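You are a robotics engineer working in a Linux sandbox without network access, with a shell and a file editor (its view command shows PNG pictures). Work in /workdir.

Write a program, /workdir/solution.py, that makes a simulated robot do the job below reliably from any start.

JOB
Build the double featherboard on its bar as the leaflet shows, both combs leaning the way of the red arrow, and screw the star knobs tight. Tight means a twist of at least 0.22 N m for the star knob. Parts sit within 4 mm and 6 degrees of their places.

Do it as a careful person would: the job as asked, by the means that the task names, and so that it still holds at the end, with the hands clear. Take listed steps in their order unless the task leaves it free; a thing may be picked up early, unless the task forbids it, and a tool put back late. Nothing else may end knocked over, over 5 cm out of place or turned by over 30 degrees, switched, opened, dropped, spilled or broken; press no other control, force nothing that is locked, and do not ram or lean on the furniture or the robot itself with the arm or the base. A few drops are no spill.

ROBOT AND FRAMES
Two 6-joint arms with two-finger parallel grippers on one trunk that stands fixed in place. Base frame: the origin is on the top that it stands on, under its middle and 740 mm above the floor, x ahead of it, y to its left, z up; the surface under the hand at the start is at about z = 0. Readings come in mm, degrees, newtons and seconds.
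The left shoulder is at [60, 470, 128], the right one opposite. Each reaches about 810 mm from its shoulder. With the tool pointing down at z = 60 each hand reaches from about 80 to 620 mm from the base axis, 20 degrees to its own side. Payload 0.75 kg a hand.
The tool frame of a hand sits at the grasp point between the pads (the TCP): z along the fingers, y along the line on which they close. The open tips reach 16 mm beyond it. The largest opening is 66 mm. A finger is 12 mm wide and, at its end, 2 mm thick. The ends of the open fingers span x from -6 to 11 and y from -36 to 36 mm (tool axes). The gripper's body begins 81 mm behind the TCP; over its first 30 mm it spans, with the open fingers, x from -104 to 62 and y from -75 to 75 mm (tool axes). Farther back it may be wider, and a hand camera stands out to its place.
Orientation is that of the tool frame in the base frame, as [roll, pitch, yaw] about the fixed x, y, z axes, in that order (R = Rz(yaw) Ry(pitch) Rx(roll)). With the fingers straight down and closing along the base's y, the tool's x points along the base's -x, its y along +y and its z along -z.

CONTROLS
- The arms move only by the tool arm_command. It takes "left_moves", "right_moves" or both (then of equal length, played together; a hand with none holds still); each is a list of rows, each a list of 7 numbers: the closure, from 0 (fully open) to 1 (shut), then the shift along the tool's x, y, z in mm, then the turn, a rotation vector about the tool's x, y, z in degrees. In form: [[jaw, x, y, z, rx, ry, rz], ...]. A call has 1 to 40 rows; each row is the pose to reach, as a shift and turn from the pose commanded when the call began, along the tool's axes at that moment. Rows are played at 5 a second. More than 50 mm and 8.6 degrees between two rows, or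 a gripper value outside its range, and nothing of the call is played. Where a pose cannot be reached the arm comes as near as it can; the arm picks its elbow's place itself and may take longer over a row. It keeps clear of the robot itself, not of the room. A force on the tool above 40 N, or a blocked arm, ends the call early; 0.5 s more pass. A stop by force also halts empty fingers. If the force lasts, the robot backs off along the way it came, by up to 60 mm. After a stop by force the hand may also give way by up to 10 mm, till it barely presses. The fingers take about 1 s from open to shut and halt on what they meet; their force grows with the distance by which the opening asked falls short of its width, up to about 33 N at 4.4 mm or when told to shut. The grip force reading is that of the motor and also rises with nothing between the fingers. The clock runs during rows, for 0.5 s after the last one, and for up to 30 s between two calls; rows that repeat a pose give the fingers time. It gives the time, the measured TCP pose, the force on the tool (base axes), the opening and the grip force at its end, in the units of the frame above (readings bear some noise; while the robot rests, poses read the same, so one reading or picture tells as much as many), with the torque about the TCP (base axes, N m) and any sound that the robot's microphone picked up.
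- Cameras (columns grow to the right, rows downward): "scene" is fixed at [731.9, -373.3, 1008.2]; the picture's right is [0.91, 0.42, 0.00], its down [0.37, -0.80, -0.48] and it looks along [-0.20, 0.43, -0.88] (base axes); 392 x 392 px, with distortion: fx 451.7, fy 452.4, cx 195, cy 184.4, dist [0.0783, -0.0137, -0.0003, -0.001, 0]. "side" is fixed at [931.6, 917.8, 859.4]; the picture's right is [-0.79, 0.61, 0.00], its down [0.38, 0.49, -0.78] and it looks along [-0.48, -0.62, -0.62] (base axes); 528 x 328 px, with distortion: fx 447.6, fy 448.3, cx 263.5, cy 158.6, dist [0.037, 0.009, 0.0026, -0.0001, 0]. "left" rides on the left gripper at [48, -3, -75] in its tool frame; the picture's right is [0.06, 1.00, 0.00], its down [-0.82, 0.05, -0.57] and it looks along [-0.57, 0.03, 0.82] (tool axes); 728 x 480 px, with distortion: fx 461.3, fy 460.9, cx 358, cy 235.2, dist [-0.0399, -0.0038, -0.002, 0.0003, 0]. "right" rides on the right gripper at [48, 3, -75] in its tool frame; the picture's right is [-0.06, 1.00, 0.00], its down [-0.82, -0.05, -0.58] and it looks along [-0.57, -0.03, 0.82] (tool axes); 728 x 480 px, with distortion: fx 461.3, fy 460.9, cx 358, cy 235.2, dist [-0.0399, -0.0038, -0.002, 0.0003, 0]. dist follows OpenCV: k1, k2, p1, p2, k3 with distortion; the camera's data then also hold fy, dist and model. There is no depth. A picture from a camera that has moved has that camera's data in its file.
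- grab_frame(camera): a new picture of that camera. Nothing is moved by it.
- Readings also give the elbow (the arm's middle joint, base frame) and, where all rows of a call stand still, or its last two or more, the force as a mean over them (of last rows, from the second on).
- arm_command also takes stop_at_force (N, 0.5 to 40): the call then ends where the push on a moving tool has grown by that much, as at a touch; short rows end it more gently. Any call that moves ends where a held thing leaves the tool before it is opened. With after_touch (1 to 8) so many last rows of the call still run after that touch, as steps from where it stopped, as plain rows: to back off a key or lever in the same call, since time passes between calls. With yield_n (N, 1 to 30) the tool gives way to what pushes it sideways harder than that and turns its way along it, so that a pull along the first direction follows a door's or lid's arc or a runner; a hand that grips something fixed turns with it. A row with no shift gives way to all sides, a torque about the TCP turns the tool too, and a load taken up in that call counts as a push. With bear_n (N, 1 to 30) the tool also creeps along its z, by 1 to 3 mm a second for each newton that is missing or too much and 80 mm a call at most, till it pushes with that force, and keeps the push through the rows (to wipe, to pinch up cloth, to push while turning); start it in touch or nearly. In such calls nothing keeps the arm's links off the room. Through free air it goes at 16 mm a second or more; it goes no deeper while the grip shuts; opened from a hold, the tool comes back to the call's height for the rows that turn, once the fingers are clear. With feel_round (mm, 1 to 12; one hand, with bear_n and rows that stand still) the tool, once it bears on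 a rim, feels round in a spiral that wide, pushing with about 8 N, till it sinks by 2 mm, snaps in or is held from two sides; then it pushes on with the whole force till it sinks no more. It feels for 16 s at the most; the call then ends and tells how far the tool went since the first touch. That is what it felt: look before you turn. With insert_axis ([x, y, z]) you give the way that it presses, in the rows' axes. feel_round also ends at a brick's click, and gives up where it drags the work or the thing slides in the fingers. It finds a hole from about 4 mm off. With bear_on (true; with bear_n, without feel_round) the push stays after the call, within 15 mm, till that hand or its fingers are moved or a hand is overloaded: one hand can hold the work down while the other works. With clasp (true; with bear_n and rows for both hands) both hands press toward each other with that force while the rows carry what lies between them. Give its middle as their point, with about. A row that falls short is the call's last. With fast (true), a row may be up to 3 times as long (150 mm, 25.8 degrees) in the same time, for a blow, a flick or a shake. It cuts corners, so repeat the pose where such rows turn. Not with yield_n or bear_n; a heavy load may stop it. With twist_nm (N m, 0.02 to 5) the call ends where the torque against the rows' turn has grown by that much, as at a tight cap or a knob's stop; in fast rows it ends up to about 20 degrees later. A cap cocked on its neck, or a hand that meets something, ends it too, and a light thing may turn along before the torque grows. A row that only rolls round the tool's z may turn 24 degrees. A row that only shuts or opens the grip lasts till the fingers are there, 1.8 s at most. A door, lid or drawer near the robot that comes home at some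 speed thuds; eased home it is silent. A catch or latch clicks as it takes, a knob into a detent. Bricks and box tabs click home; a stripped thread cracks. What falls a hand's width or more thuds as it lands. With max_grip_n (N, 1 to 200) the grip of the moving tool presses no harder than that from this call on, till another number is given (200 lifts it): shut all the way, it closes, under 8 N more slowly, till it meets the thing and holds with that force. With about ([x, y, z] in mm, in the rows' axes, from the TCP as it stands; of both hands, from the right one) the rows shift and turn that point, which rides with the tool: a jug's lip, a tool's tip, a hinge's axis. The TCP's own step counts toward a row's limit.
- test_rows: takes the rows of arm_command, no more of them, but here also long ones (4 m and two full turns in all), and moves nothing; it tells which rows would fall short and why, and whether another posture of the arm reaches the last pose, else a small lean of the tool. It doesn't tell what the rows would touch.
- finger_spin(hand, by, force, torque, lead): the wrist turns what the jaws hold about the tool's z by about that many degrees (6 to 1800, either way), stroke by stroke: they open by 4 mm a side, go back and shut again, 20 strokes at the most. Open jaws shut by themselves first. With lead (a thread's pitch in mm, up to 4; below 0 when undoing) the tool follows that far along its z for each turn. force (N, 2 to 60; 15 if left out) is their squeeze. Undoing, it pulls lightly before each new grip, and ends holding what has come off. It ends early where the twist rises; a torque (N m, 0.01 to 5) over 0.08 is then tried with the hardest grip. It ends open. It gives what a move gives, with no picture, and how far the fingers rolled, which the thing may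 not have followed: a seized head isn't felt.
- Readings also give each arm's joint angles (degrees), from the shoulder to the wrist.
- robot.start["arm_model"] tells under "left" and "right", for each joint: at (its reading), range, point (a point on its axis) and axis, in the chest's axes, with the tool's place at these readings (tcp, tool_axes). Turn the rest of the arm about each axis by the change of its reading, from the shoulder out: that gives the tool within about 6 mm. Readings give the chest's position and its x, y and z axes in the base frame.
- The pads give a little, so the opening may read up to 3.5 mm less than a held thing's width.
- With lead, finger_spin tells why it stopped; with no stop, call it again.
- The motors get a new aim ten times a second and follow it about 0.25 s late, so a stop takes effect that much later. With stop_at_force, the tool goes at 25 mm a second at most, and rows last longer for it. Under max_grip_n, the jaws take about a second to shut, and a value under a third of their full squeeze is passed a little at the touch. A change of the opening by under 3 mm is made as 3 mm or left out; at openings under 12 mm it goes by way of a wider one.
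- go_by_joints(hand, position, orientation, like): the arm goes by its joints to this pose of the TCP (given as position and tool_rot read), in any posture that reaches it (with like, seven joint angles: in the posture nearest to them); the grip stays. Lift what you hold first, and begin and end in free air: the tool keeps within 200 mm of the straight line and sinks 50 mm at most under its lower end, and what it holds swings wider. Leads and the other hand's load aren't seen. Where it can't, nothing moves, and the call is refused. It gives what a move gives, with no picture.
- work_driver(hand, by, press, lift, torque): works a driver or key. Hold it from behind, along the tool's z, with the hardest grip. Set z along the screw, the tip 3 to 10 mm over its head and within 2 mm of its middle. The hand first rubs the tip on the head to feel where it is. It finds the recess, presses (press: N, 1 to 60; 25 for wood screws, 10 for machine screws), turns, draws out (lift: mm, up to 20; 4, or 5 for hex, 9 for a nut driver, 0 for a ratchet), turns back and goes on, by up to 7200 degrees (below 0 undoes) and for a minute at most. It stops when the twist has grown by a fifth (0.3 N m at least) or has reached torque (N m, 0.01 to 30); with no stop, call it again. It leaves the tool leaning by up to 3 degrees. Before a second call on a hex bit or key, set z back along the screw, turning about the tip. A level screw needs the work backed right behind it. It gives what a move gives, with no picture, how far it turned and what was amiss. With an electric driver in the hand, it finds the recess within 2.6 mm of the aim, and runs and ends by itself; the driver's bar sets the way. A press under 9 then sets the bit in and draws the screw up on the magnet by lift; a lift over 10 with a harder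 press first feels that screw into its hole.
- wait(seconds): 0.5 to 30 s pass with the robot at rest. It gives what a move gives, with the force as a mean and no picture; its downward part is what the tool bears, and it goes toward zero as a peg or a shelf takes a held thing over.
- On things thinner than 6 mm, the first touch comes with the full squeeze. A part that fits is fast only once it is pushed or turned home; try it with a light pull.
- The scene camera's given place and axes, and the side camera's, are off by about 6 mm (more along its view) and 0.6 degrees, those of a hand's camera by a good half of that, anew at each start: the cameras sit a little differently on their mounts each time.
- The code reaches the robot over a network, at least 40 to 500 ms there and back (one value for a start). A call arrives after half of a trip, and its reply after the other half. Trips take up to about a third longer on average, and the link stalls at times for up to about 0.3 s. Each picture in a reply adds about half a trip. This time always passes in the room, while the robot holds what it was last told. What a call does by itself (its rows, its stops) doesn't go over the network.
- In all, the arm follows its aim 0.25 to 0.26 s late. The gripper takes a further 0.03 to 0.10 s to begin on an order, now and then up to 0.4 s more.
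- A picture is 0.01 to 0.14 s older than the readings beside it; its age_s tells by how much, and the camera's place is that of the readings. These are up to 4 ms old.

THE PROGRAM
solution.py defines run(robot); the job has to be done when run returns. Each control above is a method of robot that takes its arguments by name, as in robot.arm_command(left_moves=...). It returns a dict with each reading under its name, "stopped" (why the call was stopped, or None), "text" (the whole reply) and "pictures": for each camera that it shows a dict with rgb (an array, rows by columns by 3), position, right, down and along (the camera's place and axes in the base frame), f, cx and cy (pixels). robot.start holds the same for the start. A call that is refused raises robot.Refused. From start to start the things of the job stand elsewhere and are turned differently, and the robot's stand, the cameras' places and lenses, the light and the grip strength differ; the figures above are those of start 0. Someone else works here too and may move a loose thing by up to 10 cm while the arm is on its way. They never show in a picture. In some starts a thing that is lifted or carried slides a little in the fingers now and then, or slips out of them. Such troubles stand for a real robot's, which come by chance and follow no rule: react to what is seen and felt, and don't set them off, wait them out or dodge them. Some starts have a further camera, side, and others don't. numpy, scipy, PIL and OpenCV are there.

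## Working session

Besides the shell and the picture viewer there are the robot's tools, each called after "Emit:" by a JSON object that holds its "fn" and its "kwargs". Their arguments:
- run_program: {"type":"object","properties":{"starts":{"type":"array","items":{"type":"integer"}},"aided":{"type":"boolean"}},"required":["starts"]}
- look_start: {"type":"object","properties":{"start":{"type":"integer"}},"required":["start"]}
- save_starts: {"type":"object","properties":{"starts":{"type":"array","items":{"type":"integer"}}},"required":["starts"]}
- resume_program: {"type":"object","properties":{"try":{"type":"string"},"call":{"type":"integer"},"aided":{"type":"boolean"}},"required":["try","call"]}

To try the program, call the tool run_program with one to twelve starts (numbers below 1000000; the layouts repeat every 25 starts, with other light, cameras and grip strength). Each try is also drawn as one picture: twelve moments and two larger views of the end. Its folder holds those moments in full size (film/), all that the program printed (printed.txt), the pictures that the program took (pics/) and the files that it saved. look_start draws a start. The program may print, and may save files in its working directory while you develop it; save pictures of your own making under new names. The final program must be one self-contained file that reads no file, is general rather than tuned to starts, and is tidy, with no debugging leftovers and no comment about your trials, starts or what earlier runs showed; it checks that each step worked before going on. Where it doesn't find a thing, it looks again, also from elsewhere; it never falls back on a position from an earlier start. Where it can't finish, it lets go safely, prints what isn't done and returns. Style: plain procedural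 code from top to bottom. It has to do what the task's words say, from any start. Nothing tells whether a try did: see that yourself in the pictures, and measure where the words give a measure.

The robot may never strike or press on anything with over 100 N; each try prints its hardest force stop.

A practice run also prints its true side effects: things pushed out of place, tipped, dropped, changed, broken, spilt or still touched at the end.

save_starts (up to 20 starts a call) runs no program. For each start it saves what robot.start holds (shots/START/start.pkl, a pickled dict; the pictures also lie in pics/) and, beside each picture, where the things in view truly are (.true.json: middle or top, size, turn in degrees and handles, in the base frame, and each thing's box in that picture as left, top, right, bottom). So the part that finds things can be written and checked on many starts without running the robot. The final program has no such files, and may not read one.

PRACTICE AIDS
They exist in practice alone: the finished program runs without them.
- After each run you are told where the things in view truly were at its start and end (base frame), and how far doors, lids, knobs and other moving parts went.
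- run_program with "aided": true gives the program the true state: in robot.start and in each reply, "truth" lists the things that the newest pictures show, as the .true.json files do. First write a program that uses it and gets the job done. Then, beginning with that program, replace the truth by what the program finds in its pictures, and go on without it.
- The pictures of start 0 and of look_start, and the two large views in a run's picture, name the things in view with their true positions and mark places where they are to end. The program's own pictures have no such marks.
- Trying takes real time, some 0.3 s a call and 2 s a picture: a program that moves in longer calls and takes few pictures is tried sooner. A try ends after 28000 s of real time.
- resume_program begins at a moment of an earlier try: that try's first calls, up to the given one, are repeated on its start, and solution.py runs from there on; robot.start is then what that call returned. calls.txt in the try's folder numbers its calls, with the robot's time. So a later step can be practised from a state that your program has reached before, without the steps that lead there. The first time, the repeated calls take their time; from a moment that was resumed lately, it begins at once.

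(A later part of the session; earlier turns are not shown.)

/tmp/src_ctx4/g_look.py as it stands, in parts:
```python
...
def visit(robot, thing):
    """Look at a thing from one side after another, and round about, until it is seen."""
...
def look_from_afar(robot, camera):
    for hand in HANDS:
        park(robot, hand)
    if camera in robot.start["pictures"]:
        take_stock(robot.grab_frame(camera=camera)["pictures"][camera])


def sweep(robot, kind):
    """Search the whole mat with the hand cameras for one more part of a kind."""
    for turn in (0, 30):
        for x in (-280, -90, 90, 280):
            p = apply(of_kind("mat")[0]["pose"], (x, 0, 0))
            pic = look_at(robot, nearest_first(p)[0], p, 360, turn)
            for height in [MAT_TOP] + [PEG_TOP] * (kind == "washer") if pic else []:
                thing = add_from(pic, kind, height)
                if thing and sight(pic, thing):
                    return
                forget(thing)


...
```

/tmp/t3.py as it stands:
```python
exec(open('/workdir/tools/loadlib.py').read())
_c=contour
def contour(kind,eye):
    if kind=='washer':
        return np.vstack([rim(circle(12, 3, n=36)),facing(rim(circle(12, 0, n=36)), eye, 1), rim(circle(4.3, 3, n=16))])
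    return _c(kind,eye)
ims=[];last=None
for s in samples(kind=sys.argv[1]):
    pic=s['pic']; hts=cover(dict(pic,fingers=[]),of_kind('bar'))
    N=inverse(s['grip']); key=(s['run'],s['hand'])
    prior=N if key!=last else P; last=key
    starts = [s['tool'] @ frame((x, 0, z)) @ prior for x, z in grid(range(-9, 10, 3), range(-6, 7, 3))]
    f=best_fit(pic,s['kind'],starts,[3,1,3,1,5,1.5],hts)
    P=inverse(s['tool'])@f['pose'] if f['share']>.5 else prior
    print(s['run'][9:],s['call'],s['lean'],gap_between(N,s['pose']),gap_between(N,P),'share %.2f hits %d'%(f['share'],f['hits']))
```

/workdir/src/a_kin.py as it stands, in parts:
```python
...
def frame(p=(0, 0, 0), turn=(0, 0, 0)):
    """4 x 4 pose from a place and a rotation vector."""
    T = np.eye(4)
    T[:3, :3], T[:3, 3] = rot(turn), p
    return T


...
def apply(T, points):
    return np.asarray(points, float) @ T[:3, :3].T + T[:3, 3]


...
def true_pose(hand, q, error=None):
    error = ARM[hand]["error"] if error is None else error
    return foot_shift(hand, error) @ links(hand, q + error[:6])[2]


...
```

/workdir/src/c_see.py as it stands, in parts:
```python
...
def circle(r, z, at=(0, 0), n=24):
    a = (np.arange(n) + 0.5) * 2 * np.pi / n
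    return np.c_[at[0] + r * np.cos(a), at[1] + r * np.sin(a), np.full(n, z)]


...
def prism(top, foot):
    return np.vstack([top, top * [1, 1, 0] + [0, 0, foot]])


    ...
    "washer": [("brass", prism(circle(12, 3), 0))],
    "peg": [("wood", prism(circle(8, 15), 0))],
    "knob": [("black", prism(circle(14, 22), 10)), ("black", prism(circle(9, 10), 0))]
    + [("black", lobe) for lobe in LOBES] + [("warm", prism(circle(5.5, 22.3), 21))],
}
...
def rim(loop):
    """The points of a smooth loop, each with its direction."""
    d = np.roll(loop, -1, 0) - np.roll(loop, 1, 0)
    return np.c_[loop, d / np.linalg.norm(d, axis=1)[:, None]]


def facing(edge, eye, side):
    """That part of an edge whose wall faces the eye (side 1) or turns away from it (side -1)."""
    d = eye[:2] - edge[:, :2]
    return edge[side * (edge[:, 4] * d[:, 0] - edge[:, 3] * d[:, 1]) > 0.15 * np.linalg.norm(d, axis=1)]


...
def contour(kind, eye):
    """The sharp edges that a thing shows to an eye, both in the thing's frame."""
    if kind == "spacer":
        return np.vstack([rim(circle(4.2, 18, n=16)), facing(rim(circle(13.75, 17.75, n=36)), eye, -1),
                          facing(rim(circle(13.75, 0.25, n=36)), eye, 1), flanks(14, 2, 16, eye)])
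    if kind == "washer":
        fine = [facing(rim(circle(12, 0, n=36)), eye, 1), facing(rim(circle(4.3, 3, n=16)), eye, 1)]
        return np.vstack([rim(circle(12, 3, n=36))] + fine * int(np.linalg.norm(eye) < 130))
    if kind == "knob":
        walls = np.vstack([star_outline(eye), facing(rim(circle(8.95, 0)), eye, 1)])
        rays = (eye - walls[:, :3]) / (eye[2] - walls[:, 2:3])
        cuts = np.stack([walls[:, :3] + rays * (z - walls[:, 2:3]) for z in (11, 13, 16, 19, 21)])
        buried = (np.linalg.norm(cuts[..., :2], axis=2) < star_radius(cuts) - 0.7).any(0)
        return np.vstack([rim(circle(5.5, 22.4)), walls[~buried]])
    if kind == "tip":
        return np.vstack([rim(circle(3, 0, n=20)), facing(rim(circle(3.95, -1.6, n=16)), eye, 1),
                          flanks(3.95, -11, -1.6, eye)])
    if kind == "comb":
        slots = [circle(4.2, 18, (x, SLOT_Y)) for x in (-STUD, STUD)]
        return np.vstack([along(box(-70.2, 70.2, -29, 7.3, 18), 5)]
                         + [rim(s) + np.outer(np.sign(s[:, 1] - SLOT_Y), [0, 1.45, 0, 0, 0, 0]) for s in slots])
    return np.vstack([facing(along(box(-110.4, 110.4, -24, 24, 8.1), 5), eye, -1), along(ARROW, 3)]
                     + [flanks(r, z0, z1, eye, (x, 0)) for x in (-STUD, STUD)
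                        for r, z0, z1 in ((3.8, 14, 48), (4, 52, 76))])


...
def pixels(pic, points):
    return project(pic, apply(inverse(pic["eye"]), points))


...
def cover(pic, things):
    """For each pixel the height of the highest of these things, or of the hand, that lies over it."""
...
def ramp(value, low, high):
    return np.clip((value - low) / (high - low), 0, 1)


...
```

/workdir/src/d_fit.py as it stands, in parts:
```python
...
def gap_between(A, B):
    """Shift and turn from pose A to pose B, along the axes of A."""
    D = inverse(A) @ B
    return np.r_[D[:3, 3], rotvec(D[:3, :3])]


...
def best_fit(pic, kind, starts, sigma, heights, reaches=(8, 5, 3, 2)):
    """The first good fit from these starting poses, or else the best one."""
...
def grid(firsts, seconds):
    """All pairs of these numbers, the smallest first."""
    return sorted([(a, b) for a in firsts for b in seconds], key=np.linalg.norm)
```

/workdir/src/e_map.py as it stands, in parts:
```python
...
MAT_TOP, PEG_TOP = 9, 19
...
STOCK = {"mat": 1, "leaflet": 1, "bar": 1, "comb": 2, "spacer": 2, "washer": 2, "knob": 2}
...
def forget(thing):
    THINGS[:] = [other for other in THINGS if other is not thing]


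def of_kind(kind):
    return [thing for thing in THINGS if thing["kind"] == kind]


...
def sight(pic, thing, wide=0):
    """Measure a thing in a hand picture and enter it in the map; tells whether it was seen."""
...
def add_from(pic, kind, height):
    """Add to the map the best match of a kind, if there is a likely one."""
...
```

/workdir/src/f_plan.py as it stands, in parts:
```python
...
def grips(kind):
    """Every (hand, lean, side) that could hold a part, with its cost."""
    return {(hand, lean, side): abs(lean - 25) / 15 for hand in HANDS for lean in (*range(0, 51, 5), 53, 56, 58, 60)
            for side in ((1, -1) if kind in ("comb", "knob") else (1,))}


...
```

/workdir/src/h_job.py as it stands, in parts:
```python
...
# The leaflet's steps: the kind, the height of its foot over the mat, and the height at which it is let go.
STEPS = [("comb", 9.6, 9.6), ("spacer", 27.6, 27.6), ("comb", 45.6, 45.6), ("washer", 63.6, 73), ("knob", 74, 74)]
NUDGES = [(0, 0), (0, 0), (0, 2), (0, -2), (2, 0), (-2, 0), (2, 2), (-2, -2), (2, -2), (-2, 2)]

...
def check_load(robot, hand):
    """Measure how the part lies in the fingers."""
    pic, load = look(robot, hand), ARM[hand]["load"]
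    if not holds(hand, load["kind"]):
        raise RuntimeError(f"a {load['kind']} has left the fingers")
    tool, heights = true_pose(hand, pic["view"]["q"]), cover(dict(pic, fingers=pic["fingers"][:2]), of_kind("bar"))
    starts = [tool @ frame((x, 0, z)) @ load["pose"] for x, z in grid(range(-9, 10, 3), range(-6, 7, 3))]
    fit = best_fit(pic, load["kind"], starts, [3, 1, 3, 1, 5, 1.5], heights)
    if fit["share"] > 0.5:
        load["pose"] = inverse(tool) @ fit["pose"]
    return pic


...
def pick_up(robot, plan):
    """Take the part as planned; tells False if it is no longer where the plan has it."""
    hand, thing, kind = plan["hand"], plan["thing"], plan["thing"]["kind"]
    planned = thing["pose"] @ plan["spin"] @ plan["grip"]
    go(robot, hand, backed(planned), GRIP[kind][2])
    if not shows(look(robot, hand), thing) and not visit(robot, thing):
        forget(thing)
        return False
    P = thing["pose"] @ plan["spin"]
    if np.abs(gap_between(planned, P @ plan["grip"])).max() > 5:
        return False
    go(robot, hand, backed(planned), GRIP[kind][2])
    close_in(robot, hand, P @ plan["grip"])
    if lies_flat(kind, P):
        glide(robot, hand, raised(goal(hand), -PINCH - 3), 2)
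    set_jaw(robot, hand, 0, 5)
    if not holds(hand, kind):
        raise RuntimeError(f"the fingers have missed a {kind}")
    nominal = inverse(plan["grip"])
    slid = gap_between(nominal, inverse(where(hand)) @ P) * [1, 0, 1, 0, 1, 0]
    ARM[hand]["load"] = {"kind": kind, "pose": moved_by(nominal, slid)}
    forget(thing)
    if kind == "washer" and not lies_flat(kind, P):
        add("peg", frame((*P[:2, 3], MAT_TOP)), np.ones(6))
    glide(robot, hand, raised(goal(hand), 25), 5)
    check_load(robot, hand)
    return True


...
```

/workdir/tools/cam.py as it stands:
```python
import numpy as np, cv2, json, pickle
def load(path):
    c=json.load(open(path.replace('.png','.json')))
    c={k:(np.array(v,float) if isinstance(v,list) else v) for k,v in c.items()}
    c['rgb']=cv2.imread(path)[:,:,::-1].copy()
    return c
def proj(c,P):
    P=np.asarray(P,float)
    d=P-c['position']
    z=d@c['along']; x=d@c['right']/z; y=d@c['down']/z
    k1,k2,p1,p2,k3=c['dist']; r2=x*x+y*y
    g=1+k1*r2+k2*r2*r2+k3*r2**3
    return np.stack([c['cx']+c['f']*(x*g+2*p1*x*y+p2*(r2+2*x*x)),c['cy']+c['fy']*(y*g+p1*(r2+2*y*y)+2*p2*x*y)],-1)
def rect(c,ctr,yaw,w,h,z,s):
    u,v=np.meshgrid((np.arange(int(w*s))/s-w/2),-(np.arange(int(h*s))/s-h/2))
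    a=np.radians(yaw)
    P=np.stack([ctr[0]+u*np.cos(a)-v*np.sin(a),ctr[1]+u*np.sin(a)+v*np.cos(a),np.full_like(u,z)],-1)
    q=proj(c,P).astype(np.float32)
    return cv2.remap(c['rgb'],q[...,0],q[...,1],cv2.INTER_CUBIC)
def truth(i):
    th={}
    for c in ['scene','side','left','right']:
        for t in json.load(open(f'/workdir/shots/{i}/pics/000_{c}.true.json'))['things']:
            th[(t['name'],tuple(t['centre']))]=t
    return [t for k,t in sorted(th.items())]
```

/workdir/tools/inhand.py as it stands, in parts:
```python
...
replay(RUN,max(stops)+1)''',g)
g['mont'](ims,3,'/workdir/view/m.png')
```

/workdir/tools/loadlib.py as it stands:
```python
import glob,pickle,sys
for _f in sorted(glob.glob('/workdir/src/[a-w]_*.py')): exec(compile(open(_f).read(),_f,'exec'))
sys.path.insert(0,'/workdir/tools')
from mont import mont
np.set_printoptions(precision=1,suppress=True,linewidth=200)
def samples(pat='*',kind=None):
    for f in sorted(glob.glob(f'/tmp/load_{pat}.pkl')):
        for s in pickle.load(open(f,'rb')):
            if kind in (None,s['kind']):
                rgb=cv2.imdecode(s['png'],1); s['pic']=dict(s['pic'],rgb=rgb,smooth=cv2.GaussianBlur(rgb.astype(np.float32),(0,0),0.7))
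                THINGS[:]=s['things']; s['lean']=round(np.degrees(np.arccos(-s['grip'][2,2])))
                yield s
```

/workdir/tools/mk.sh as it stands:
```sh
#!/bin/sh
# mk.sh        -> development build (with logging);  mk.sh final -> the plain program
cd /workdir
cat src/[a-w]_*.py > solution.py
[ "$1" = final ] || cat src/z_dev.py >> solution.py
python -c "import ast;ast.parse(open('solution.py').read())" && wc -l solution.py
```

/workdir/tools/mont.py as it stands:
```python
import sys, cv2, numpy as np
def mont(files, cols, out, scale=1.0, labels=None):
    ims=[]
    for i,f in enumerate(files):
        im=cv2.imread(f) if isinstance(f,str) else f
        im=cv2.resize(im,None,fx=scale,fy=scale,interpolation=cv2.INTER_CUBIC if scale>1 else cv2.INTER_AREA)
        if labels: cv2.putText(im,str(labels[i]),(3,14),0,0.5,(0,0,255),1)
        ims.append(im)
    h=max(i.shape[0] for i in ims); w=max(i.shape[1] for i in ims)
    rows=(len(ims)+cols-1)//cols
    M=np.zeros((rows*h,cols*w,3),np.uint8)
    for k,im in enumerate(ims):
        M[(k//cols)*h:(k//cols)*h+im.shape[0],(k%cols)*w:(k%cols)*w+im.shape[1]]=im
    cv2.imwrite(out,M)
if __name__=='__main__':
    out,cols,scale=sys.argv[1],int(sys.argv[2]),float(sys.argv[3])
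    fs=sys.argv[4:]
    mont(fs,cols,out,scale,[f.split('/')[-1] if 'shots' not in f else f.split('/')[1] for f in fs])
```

```bash
cd /workdir; OMP_NUM_THREADS=1 python3 /tmp/t3.py spacer | awk 'NR%2==0' | cut -c1-110 | head -50
```

```text
10 141 25 [-1.   1.4 -0.9  0.8  0.2 -0. ] [-1.1  1.2 -0.8 -0.   0.4 -0. ] share 0.72 hits 40
10 154 25 [-1.1  1.3 -0.9  0.8  0.2 -0. ] [-1.1  1.2 -0.9 -0.1  0.3 -0. ] share 0.73 hits 39
10 185 30 [-1.2  1.1 -0.2 -0.   0.3 -0. ] [-1.1  1.1 -0.3  0.   0.2 -0. ] share 0.72 hits 40
10 200 30 [-1.2  1.1 -0.2  0.3  0.3 -0. ] [-1.1  1.1 -0.3  0.1  0.2 -0. ] share 0.73 hits 38
11 143 25 [ 0.   0.   0.6  0.3  0.3 -0. ] [ 0.1  0.   0.6  0.4  0.1 -0. ] share 0.66 hits 37
11 156 25 [ 0.  -0.   0.7  0.4  0.2 -0. ] [ 0.  -0.   0.6  0.6  0.1 -0. ] share 0.68 hits 35
11 189 35 [ 0.7 -0.8 -1.  -0.3 -0.2  0. ] [ 0.8 -0.8 -1.1 -0.2 -0.2 -0. ] share 0.83 hits 46
11 204 35 [ 0.6 -0.9 -1.  -0.7 -0.  -0. ] [ 0.8 -0.8 -1.1 -0.4 -0.1 -0. ] share 0.81 hits 43
12 157 20 [ 1.8  0.2  0.7  0.2 -0.  -0. ] [ 1.8  0.2  0.7  0.1  0.  -0. ] share 0.66 hits 37
12 170 20 [ 1.8  0.3  0.7  0.2 -0.1 -0. ] [ 1.7  0.3  0.8  0.2 -0.  -0. ] share 0.66 hits 35
12 202 30 [-1.4  1.  -0.2 -0.3  0.8  0. ] [-1.2  0.9 -0.4 -0.5  0.7  0. ] share 0.75 hits 43
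12 215 30 [-1.5  1.  -0.2  0.   0.8 -0. ] [-1.3  0.9 -0.3 -0.2  0.7 -0. ] share 0.76 hits 41
13 143 25 [-0.4  0.8 -0.4  0.1  0.5 -0. ] [-0.3  0.7 -0.5  0.3  0.4 -0. ] share 0.74 hits 41
13 156 25 [-0.5  0.8 -0.3 -0.1  0.2 -0. ] [-0.4  0.8 -0.4  0.5  0.3 -0. ] share 0.70 hits 37
13 187 35 [-3.1  1.3  0.   0.5  0.4 -0. ] [-3.1  1.3  0.   0.3  0.5 -0. ] share 0.77 hits 43
13 202 35 [-2.9  1.3 -0.1  0.7  0.3 -0. ] [-3.   1.2 -0.1  0.2  0.4 -0. ] share 0.76 hits 40
14 143 25 [ 0.8  0.8 -1.3  0.5  0.7 -0. ] [ 0.9  0.7 -1.4  0.2  0.6 -0. ] share 0.72 hits 40
14 156 25 [ 0.8  0.8 -1.3  0.6  0.6 -0. ] [ 0.9  0.7 -1.4  0.3  0.5 -0. ] share 0.74 hits 39
14 188 35 [-1.4  0.4 -0.3 -0.3 -0.   0. ] [-1.5  0.4 -0.3 -0.3  0.1 -0. ] share 0.78 hits 44
14 201 35 [-1.5  0.4 -0.4 -0.4  0.1 -0. ] [-1.6  0.4 -0.3 -0.6  0.2 -0. ] share 0.75 hits 40
15 158 20 [ 0.9  0.   0.6 -0.   0.1 -0. ] [ 0.8  0.1  0.7 -0.1  0.4 -0. ] share 0.72 hits 40
15 171 20 [ 0.8  0.1  0.8 -0.   0.1 -0. ] [ 0.7  0.1  0.8 -0.1  0.3 -0. ] share 0.71 hits 38
15 203 30 [-0.9  0.7  1.3 -0.   0.4 -0. ] [-0.8  0.7  1.2  0.2  0.3 -0. ] share 0.69 hits 38
15 216 30 [-0.9  0.7  1.2 -0.4  0.2 -0. ] [-0.7  0.6  1.1 -0.2  0.1 -0. ] share 0.67 hits 36
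16 138 25 [-0.6  0.5 -0.1  0.2  0.9 -0. ] [-0.3  0.5 -0.3  0.3  0.5 -0. ] share 0.68 hits 37
16 153 25 [-0.6  0.5 -0.1 -0.   0.8 -0. ] [-0.4  0.6 -0.3  0.6  0.6 -0. ] share 0.68 hits 36
16 184 35 [-2.1  1.4 -0.9 -0.1  0.3 -0. ] [-2.2  1.4 -0.8 -0.3  0.5 -0. ] share 0.82 hits 46
16 199 35 [-1.9  1.4 -0.9 -0.1  0.4 -0. ] [-2.1  1.3 -0.8 -0.2  0.5 -0. ] share 0.82 hits 44
4 142 25 [-1.5  1.  -0.6  0.5  0.8 -0. ] [-1.3  0.9 -0.7  0.5  0.6 -0. ] share 0.72 hits 40
4 157 25 [-1.5  1.  -0.4  0.2  0.6 -0. ] [-1.5  0.9 -0.5  0.3  0.6 -0. ] share 0.72 hits 38
4 188 35 [-1.4  0.  -0.8  0.1  0.4 -0. ] [-1.3  0.  -0.9  0.2  0.4 -0. ] share 0.76 hits 43
4 201 35 [-1.3 -0.  -0.8  0.   0.4 -0. ] [-1.3 -0.  -0.9  0.3  0.4 -0. ] share 0.77 hits 41
6 204 25 [-0.7  0.4  0.5 -0.4  0.3 -0. ] [-0.8  0.4  0.5 -0.   0.3 -0. ] share 0.73 hits 40
6 217 25 [-0.8  0.4  0.6 -0.4  0.2 -0. ] [-0.8  0.5  0.6 -0.3  0.2 -0. ] share 0.71 hits 37
6 248 25 [-3.   1.  -4.3  0.4  3.8  0. ] [-2.9  0.9 -4.4 -0.4  3.6 -0. ] share 0.75 hits 41
6 261 25 [-3.   1.  -4.2  0.3  3.4  0. ] [-3.   1.  -4.2  0.4  3.5 -0. ] share 0.73 hits 38
7 148 25 [-0.5  0.7  0.3  0.1  0.6 -0. ] [-0.5  0.6  0.3 -0.6  0.6 -0. ] share 0.68 hits 38
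7 161 25 [-0.5  0.7  0.3 -0.1  0.4 -0. ] [-0.4  0.6  0.2 -0.7  0.4 -0. ] share 0.70 hits 37
7 194 30 [-1.1  0.2  0.4 -0.7  0.4  0. ] [-1.   0.3  0.4 -0.8  0.4 -0. ] share 0.72 hits 40
7 207 30 [-1.1  0.2  0.4 -0.6  0.5 -0. ] [-1.   0.3  0.3 -0.5  0.4 -0. ] share 0.70 hits 37
8 193 25 [-1.4 -0.7 -0.2  0.3  0.6 -0. ] [-1.3 -0.7 -0.3  0.3  0.5 -0. ] share 0.67 hits 37
8 206 25 [-1.4 -0.7 -0.2  0.4  0.6 -0. ] [-1.4 -0.7 -0.2  0.2  0.5 -0. ] share 0.69 hits 36
8 238 35 [-1.1 -0.6 -0.4  0.1  0.2 -0. ] [-1.  -0.6 -0.5  0.1  0.1 -0. ] share 0.80 hits 45
8 251 35 [-1.1 -0.7 -0.4 -0.1  0.4 -0. ] [-1.1 -0.8 -0.5 -0.3  0.4 -0. ] share 0.77 hits 40
9 196 25 [-1.3  1.  -0.3  0.8  0.7 -0. ] [-1.4  0.9 -0.3  0.4  0.7 -0. ] share 0.73 hits 41
9 209 25 [-1.5  1.  -0.2  0.9  0.5 -0. ] [-1.5  0.9 -0.2  0.6  0.6 -0. ] share 0.73 hits 38
9 241 30 [-2.1 -0.3 -0.3 -0.6  0.3 -0. ] [-2.  -0.2 -0.3 -0.3  0.2 -0. ] share 0.70 hits 39
9 255 30 [-2.1 -0.2 -0.3 -0.3  0.1 -0. ] [-2.1 -0.2 -0.3 -0.5  0.1 -0. ] share 0.69 hits 36
```

```bash
cd /workdir; for r in 12 16; do grep -E "PLAN|studs|tip|down|FITTED|  load|PRINT" runs/031_start$r*/log.txt | awk '/PLAN washer/{exit} {print}' | grep -v "spacer" | cut -c1-250 | awk '/PLAN comb/{n++} n>=2' | tail -26; echo; done
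```

```text
 488.3 #221 PLAN comb right lean 5 cost 11.19 at [ 377.7  -185.53    9.05] to [-216.76   74.5     0.35] stop
 518.3 #239   load [0.58 1.29 0.39 0.35 0.05 0.31] ['f0.85'] 1 f0.85 w 57.2 in bar [-284.97   88.04   21.85] tilt [-0.69 -0.14] truth [366.0, -190.0, 39.0] yaw -94.0 tilt 1 z [29.0, 49.0]
 529.4 #243   load [-0.04 -0.   -0.01 -0.01  0.05 -0.02] ['f0.86'] 1 f0.86 w 57.2 in bar [-215.36   72.04   27.66] tilt [ 0.43 -0.56] truth [384.0, -118.0, 45.0] yaw 90.0 tilt 1 z [34.0, 55.0]
 544.6 #255 PLAN comb left lean 35 cost 4.03 at [ 391.59 -117.1     9.12] to [ 0.   6.8 45.6] 
 595.2 #276   load [ 0.43 -0.37  0.17  0.41  0.14 -0.17] ['f0.87'] 1 f0.87 w 57.2 in bar [-210.69   74.91   15.16] tilt [0.86 0.6 ] truth [379.0, -117.0, 33.0] yaw 89.0 tilt 1 z [23.0, 44.0]
 607.2 #280   load [ 0.01  0.01 -0.    0.04 -0.02 -0.  ] ['f0.87'] 1 f0.87 w 57.2 in bar [  1.72   7.54 108.84] tilt [ 0.32 -0.26] truth [446.0, 95.0, 126.0] yaw 90.0 tilt 0 z [117.0, 136.0]
 612.7 #285   load [ 0.01  0.03  0.02  0.1  -0.02 -0.01] ['f0.88'] 1 f0.88 w 57.2 in bar [ 0.93  6.49 96.27] tilt [ 0.55 -0.34] truth [447.0, 94.0, 114.0] yaw 90.0 tilt 1 z [104.0, 124.0]
 612.7 #285   tip [-0.87  0.32  0.  ] 50 f-1.00
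 629.1 #294   studs None [-0.1  0.   5.4] [0.1 0.1 3.6] [-0.5 -0.4 -0. ] [-1.6 -1.  -0.2] [-2.2 -1.3 -0.4] [-1.4 -0.8 -0.4] [-1.8 -0.1 -0.5] [ 2.1 -2.4  4. ]
 636.7 #300   load [ 0.09 -0.02 -0.14 -0.1  -0.63  0.01] ['f0.87'] 1 f0.87 w 57.2 in bar [ 1.69  5.41 96.28] tilt [ 0.98 -0.43] truth [448.0, 95.0, 114.0] yaw 90.0 tilt 1 z [104.0, 125.0]
 636.7 #300   tip [-0.87  0.32  0.  ] 50 f-1.00
 652.7 #309   studs None [-0.3 -0.6  6.7] [ 0.5 -0.1  2.8] [ 0.5 -0.1 -0.2] [-0.9 -1.1 -0.4] [-1.4 -1.5 -0.4] [-2.3 -1.2 -0.3] [-1.8 -0.5 -0.3] [ 2.8 -1.9  3.7]
 659.9 #315   load [ 0.28  0.06  0.    0.28 -0.71  0.05] ['f0.87'] 1 f0.87 w 57.2 in bar [ 0.39  8.03 96.92] tilt [ 1.11 -0.14] truth [445.0, 93.0, 114.0] yaw 90.0 tilt 1 z [104.0, 125.0]
 659.9 #315   tip [-0.87  0.32  0.  ] 50 f-1.00
 675.9 #324   studs None [0.  0.3 7.2] [0.2 0.1 4.4] [ 0.  -0.4 -0.1] [-0.6 -1.8 -0.2] [-0.8 -2.1 -0.2] [-1.2 -1.4 -0.3] [-1.3  0.6 -0.2] [ 2.7 -2.3  3.2]
 683.4 #330   load [-0.19 -0.15 -0.32 -0.61 -0.6   0.03] ['f0.86'] 1 f0.86 w 57.2 in bar [ 0.86  2.53 96.11] tilt [ 1.03 -1.13] truth [451.0, 94.0, 114.0] yaw 90.0 tilt 1 z [103.0, 125.0]
 683.4 #330   tip [-0.87  0.32  0.  ] 50 f-1.00
 700.8 #341   load [-0.04 -0.03 -0.14 -0.11 -0.49  0.01] ['f0.87'] 1 f0.87 w 57.2 in bar [ 1.64  7.26 66.89] tilt [ 1.13 -0.27] truth [446.0, 95.0, 85.0] yaw 90.0 tilt 1 z [74.0, 95.0]
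 700.8 #341   studs [-3.94  0.72  0.15] [-0.   0.7  4.6] [0.3 0.3 2.7] [ 0.2 -1.  -0.2] [-0.6 -2.  -0.4] [-0.9 -1.9 -0.4] [-0.4 -0.7 -0.4] [  1.9   1.7 -12.5] [ 3.2 -1.7 -1.6]
 704.1 #342   down [1.08 0.95 0.98] [0.5 0.7 0.5]
 710.0 #347 FITTED comb [-0.1   8.   45.77] -0.09 truth [446.0, 95.0, 64.0] yaw 90.0 tilt 0 z [54.0, 73.0]

 384.8 #205 PLAN comb right lean 40 cost 10.3 at [ 434.04 -206.81    9.14] to [ 0.   6.8 45.6] 
 412.4 #224   load [ 0.56  1.05 -0.12 -0.22 -0.05 -0.42] ['f0.92'] 1 f0.92 w 57.1 in bar [-304.98   34.59   22.21] tilt [-0.06  0.15] truth [421.0, -209.0, 40.0] yaw 12.0 tilt 0 z [31.0, 49.0]
 430.6 #229   load [-0.05 -0.02 -0.11  0.03  0.06 -0.01] ['f0.94'] 1 f0.94 w 57.1 in bar [ -1.71   7.56 111.31] tilt [-0.11 -0.42] truth [447.0, 95.0, 128.0] yaw 90.0 tilt 0 z [119.0, 138.0]
 434.9 #234   load [-0.06 -0.02  0.09 -0.08 -0.01  0.  ] ['f0.93'] 1 f0.93 w 57.1 in bar [-0.45  7.4  95.95] tilt [-0.23 -0.73] truth [448.0, 97.0, 114.0] yaw 89.0 tilt 1 z [104.0, 123.0]
 434.9 #234   tip [-0.69  0.33  0.  ] 50 f-1.00
 448.7 #243   studs None [1.2 0.8 4.5] [ 1.  -0.4  4.6] [ 0.1 -0.7 -0.2] [ 1.  -1.6 -0.3] [ 1.1 -1.6 -0.3] [ 0.3 -0.7 -0.1] [-0.8  0.5 -0.1] [0.9 0.  2.8]
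 454.8 #249   load [-0.13  0.1  -0.19  0.17  0.85  0.3 ] ['f0.87'] 1 f0.87 w 57.1 in bar [-0.62  7.04 98.68] tilt [-1.01  0.08] truth [448.0, 96.0, 116.0] yaw 90.0 tilt 1 z [106.0, 126.0]
 454.8 #249   tip [-0.69  0.33  0.  ] 50 f-1.00
 468.4 #258   studs None [-0.8 -0.7  0.8] [-0.7 -0.6  1.1] [0.7 0.6 1.4] [ 2.1  1.8 -0.2] [ 2.3  1.9 -0. ] [-2.3  1.3 -1.1] [-1.4 -2.8 -2.4] [2.4 1.7 1.2]
 474.4 #264   load [-0.02 -0.01 -0.02 -0.02  0.06  0.01] ['f0.93'] 1 f0.93 w 57.1 in bar [-0.56  8.82 96.84] tilt [-0.48 -0.3 ] truth [446.0, 96.0, 114.0] yaw 90.0 tilt 1 z [105.0, 124.0]
 474.4 #264   tip [-0.69  0.33  0.  ] 50 f-1.00
 489.6 #275   load [-0.22  0.06  0.03  0.08  0.62  0.19] ['f0.92'] 1 f0.92 w 57.1 in bar [-1.93  9.41 71.  ] tilt [-0.71 -0.27] truth [446.0, 96.0, 89.0] yaw 90.0 tilt 1 z [79.0, 99.0]
 489.6 #275   studs [ 0.   -0.77 -2.59] [ 1.2 -0.6 10.3] [0.4 0.2 3.5] [0.3 0.4 0.1] [ 2.  -0.7 -0.2] [ 1.6 -0.3 -0.4] [ 0.4  0.8 -0.3] [-2.   0.3 -8.9] [ 2.3  2.9 -0.8]
 492.3 #276   down [-1.16  1.55  0.2 ] [-0.2 -1.   0.5]
 497.3 #281 FITTED comb [ 0.78  7.85 45.96] 0.03 truth [447.0, 97.0, 64.0] yaw 90.0 tilt 0 z [54.0, 73.0]
```

```bash
cd /workdir; cat > /tmp/t4.py <<'EOF'
exec(open('/workdir/tools/loadlib.py').read())
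want={'12':(280,285,341),'16':(229,234,275)}; ims=[]
for s in samples(kind='comb'):
    if s['call'] not in want.get(s['run'][9:],()): continue
    pic=s['pic']; im=np.ascontiguousarray(pic['rgb'][:,:,::-1]); bar=of_kind('bar')[0]
    for x in (-45,45):
        for z in (46,60,80):
            u,v=pixels(pic,apply(bar['pose'],[[x,0,z]]))[0]; cv2.circle(im,(int(u),int(v)),3,(0,255,0),-1)
    im=cv2.resize(im,None,fx=.68,fy=.68,interpolation=cv2.INTER_AREA); cv2.putText(im,'%s %d L%d'%(s['run'][9:],s['call'],s['lean']),(3,20),0,.6,(255,0,255),2); ims.append(im)
mont(ims,3,'/workdir/view/m.png')
EOF
OMP_NUM_THREADS=1 python3 /tmp/t4.py; grep -h "studs" runs/031*/log.txt | wc -l;  for f in runs/031*; do echo $f $(awk '/PLAN/{k=$4} / studs /{printf "%s%s ", substr(k,1,1), ($4=="None")?"-":"+"}' $f/log.txt); done
```

```text
112
runs/031_start10 c+ s+ s+ c+ w+ w+ k+ k+
runs/031_start11 c+ s+ s+ c+ w- w+ w+ k+ k+
runs/031_start12 c+ s+ s+ c- c- c- c+ w+ w+
runs/031_start13 c+ s+ s+ c+ w+ w+ k+ k+
runs/031_start14 c+ s+ s+ c+ w+ w+ k+ k+
runs/031_start15 c+ s+ s+ c+ w+ w+ k+ k+
runs/031_start16 c+ s+ s+ c- c- c+ w+ w- w- w- w- w- w- w- w- w- w-
runs/031_start4 c+ s+ s+ c+ w+ w+ k+ k+
runs/031_start6 c+ s+ s+ c+ w- w+ w+ k+ k- k+
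runs/031_start7 c+ s+ s+ c+ w+ w+ k+ k+
runs/031_start8 c+ s+ s+ c+ w- w+ w+ k- k+ k+
runs/031_start9 c+ s+ s+ c+ w+ w+ k+ k+
```

View /workdir/view/m.png

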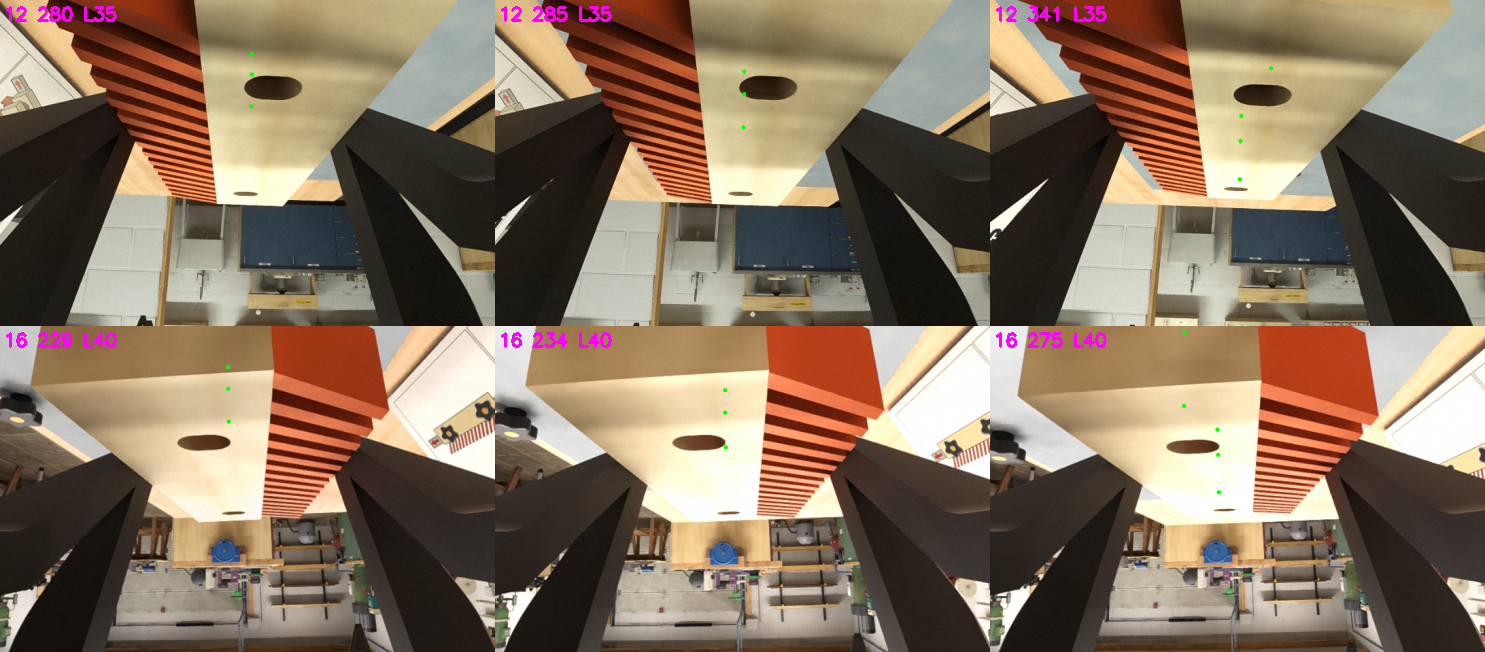

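```bash
cd /workdir; cp -r src /tmp/src_ctx5; python3 - <<'EOF'
import re
def sub(f,a,b):
    s=open('src/'+f).read(); assert s.count(a)==1,(f,a,s.count(a)); open('src/'+f,'w').write(s.replace(a,b))
sub('c_see.py','''        fine = [facing(rim(circle(12, 0, n=36)), eye, 1), facing(rim(circle(4.3, 3, n=16)), eye, 1)]
''','''        fine = [facing(rim(circle(12, 0, n=36)), eye, 1), rim(circle(4.3, 3, n=16))]
''')
sub('c_see.py','''    "peg": [("wood", prism(circle(8, 15), 0))],
''','''    "peg": [("wood", prism(circle(8, 15), 0))],
    "blot": [(None, prism(circle(12, 2), 0))],
''')
sub('h_job.py','("washer", 63.6, 73)','("washer", 63.6, 74.5)')
sub('h_job.py','NUDGES = [(0, 0), (0, 0), (0, 2), (0, -2), (2, 0), (-2, 0), (2, 2), (-2, -2), (2, -2), (-2, 2)]',
 'NUDGES = [(0, 0), (0, 0), (2, 0), (-2, 0), (0, 2), (0, -2), (2, 2), (-2, -2), (2, -2), (-2, 2), (4, 0), (-4, 0)]')
sub('h_job.py','''    tool, heights = true_pose(hand, pic["view"]["q"]), cover(dict(pic, fingers=pic["fingers"][:2]), of_kind("bar"))
    starts = [tool @ frame((x, 0, z)) @ load["pose"] for x, z in grid(range(-9, 10, 3), range(-6, 7, 3))]
    fit = best_fit(pic, load["kind"], starts, [3, 1, 3, 1, 5, 1.5], heights)
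    if fit["share"] > 0.5:
''','''    tool, hiding = true_pose(hand, pic["view"]["q"]), [] if load["kind"] == "washer" else pic["fingers"][:2]
    starts = [tool @ frame((x, 0, z)) @ load["pose"] for x, z in grid(range(-9, 10, 3), range(-6, 7, 3))]
    starts += [tool @ load["pose"] @ frame(turn=(0, tilt, 0)) for tilt in (-12, 12, -24, 24)]
    fit = best_fit(pic, load["kind"], starts, [3, 1, 3, 1, 5, 1.5], cover(dict(pic, fingers=hiding), of_kind("bar")))
    if fit["share"] > 0.5 and abs(gap_between(tool @ load["pose"], fit["pose"])[1]) < 3.5:
''')
sub('f_plan.py','''    return {(hand, lean, side): abs(lean - 25) / 15 for hand in HANDS for lean in (*range(0, 51, 5), 53, 56, 58, 60)
            for side in ((1, -1) if kind in ("comb", "knob") else (1,))}''',
'''    return {(hand, lean, side): abs(lean - 25) / 15 + 2 * ramp(lean, 35, 50) * (kind == "washer")
            for hand in HANDS for lean in (*range(0, 51, 5), 53, 56, 58, 60)
            for side in ((1, -1) if kind in ("comb", "knob") else (1,))}''')
sub('g_look.py','''            for height in [MAT_TOP] + [PEG_TOP] * (kind == "washer") if pic else []:
                thing = add_from(pic, kind, height)
                if thing and sight(pic, thing):
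                    return
                forget(thing)
''','''            for height in [MAT_TOP, PEG_TOP if kind == "washer" else MAT_TOP, MAT_TOP] if pic else []:
                thing = add_from(pic, kind, height)
                if thing and sight(pic, thing) and visit(robot, thing):
                    return
                if thing:
                    thing["kind"] = "blot"
''')
sub('g_look.py','''                forget(thing)
        if len(of_kind(kind)) == STOCK[kind]:
            return
        if source == "hands":
            sweep(robot, kind)
        elif source:
            look_from_afar(robot, source)
    raise RuntimeError(f"a {kind} is not to be found")
''','''                thing["kind"] = "blot"
        if len(of_kind(kind)) == STOCK[kind]:
            break
        if source == "hands":
            sweep(robot, kind)
        elif source:
            look_from_afar(robot, source)
    for blot in of_kind("blot"):
        forget(blot)
    if len(of_kind(kind)) < STOCK[kind]:
        raise RuntimeError(f"a {kind} is not to be found")
''')
EOF
sed -i 's/63.6,73/63.6,74.5/; s/"washer",73/"washer",74.5/' tools/d1.py; cat tools/d1.py
```

```text
exec(open('/workdir/tools/pre.py').read())
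from cam import truth
LV=[("comb", 9.6,9.6), ("spacer", 27.6,27.6), ("comb", 45.6,45.6), ("washer", 63.6,74.5), ("knob", 66.3,74)]
def job(i):
    st=pickle.load(open(f'shots/{i}/start.pkl','rb')); reset(st); t0=time.time()
    for t in truths(truth(i)): THINGS.append(t)
    bar=of_kind('bar')[0]['pose']; out=[]
    lean=lambda G:round(np.degrees(np.arccos(-G[2,2])))
    for kind,z,zr in LV:
        places=[frame((x,-SLOT_Y*(kind=='comb'),zr)) for x in ((0,) if kind=='comb' else (STUD,-STUD))]; s=kind[0]+':'
        for k in range(6):
            if not places: break
            try: p=plan_move(kind,[t for t in of_kind(kind) if 'built' not in t],places)
            except RuntimeError: s+='FAIL'; break
            s+='%s%d/%.0f%s'%(p['hand'][0],lean(p['grip']),p['cost'],' ' if p['place'] is not None else '>'); p['thing']['pose']=bar@p['to']
            if p['place'] is not None:
                p['thing']['built']=1; places=[S for S in places if S is not p['place']]
                if kind=='knob':
                    try: h,l,e,w=plan_strokes(p['thing']); s+='[%s%d %d %d]'%(h[0],l,e+w/2-bearing(p['thing']['pose'][:3,3]-ARM[h]['shoulder']),w)
                    except RuntimeError: s+='[FAIL]'
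                p['thing']['pose']=raised(p['thing']['pose'],z-zr)
        out.append(s)
    return '%2d %.0fs '%(i,time.time()-t0)+' '.join(out)
from multiprocessing import Pool
for r in Pool(2).imap(job,[int(a) for a in sys.argv[1:]] or range(25)): print(r)
```

```bash
cd /workdir; tools/mk.sh; OMP_NUM_THREADS=1 timeout 560 python3 tools/d1.py
```

```text
1589 solution.py
 0 6s c:l15/5  s:l25/2 r25/2  c:r30/5  w:r25/2 l25/2  k:l30/2 [r30 0 72]l25/1 [l20 0 72]
 1 5s c:l30/5  s:l25/2 r30/3  c:r40/7  w:l25/2 r35/3  k:l40/6 [l40 0 72]l30/1 [l20 0 72]
 2 4s c:l5/5  s:l25/2 r35/3  c:r5/12>r40/6  w:l25/2 r35/3  k:r50/5 [l20 0 72]l25/1 [l20 0 72]
 3 4s c:l30/5  s:l25/2 r30/3  c:r40/6  w:l25/2 r35/3  k:r35/2 [r40 0 72]l30/2 [l20 0 72]
 4 3s c:l5/5  s:l25/2 r35/3  c:r40/7  w:l25/2 r30/3  k:r35/3 [l20 0 72]l25/1 [l20 0 72]
 5 4s c:l15/12>l35/6  s:l25/2 r35/3  c:r15/12>r40/6  w:l25/2 r35/3  k:r53/7 [l25 -12 72]r35/2 [r40 0 72]
 6 4s c:r25/4  s:l25/2 r25/2  c:l15/7  w:l25/2 r25/2  k:l25/1 [l20 0 72]r25/1 [r20 0 72]
 7 4s c:l15/10  s:l25/2 r30/3  c:r15/12>r40/6  w:l25/2 r30/3  k:l53/7 [l40 0 72]l25/1 [l20 0 72]
 8 4s c:l25/5  s:l25/2 r30/3  c:r0/12>r40/6  w:l25/2 r35/3  k:l53/7 [l20 0 72]r40/3 [r50 12 72]
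 9 4s c:r40/8  s:l25/2 r30/3  c:l15/9  w:l25/2 r35/3  k:r56/8 [l20 0 72]l40/3 [r40 0 72]
10 4s c:l30/5  s:l25/2 r30/3  c:r40/6  w:l25/2 r35/3  k:r50/5 [r40 0 72]r58/11 [l25 0 72]
11 4s c:l30/5  s:l25/2 r35/3  c:r40/7  w:l25/2 r35/3  k:l45/4 [r40 0 72]l25/1 [l20 0 72]
12 4s c:l5/5  s:l25/2 r30/4  c:r5/12>l35/4  w:l25/2 r35/3  k:l45/5 [l20 0 72]l25/1 [l20 0 72]
13 4s c:l5/4  s:l25/2 r35/3  c:r5/12>r40/6  w:l25/2 r35/3  k:r45/4 [l20 0 72]l30/3 [l20 0 72]
14 4s c:l35/6  s:l25/2 r35/3  c:r5/12>r40/6  w:l25/2 r35/3  k:r56/8 [l25 0 72]r35/2 [r40 0 72]
15 4s c:r25/5  s:r25/2 l35/3  c:l45/7  w:r25/2 l35/3  k:r45/5 [r20 0 72]l35/3 [r35 0 72]
16 4s c:l5/4  s:l25/2 r35/3  c:r40/7  w:l25/2 r35/3  k:l25/2 [l20 0 72]l30/2 [l20 0 72]
17 4s c:r40/8  s:l25/2 r30/3  c:l15/9  w:l25/2 r30/3  k:l45/5 [l20 0 72]r35/2 [r40 0 72]
18 4s c:l5/4  s:l25/2 r35/3  c:r40/7  w:l25/2 r35/3  k:l35/2 [l20 0 72]l25/1 [l20 0 72]
19 4s c:l30/5  s:l25/2 r35/4  c:r40/7  w:l25/2 r35/3  k:r50/8 [r40 0 72]l40/5 [l20 0 72]
20 4s c:l5/3  s:l25/2 r30/4  c:r15/11>l35/4  w:l25/2 r35/3  k:r53/6 [l20 0 72]l25/1 [l20 0 72]
21 4s c:l30/5  s:l25/2 r30/3  c:r40/7  w:l25/2 r30/3  k:l45/6 [l40 0 72]l40/3 [l20 0 72]
22 5s c:r5/13>r40/8  s:l25/2 r30/3  c:l15/9>l25/4  w:l25/2 r35/3  k:l50/6 [l20 0 72]r30/2 [r40 0 72]
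23 4s c:l30/5  s:l25/2 r30/3  c:r15/12>r40/6  w:l25/2 r35/3  k:l40/4 [l20 0 72]r35/2 [r40 0 72]
24 4s c:l5/4  s:l25/2 r35/3  c:r5/12>l40/3  w:l25/2 r35/3  k:r53/6 [l20 0 72]l40/4 [l20 0 72]
```

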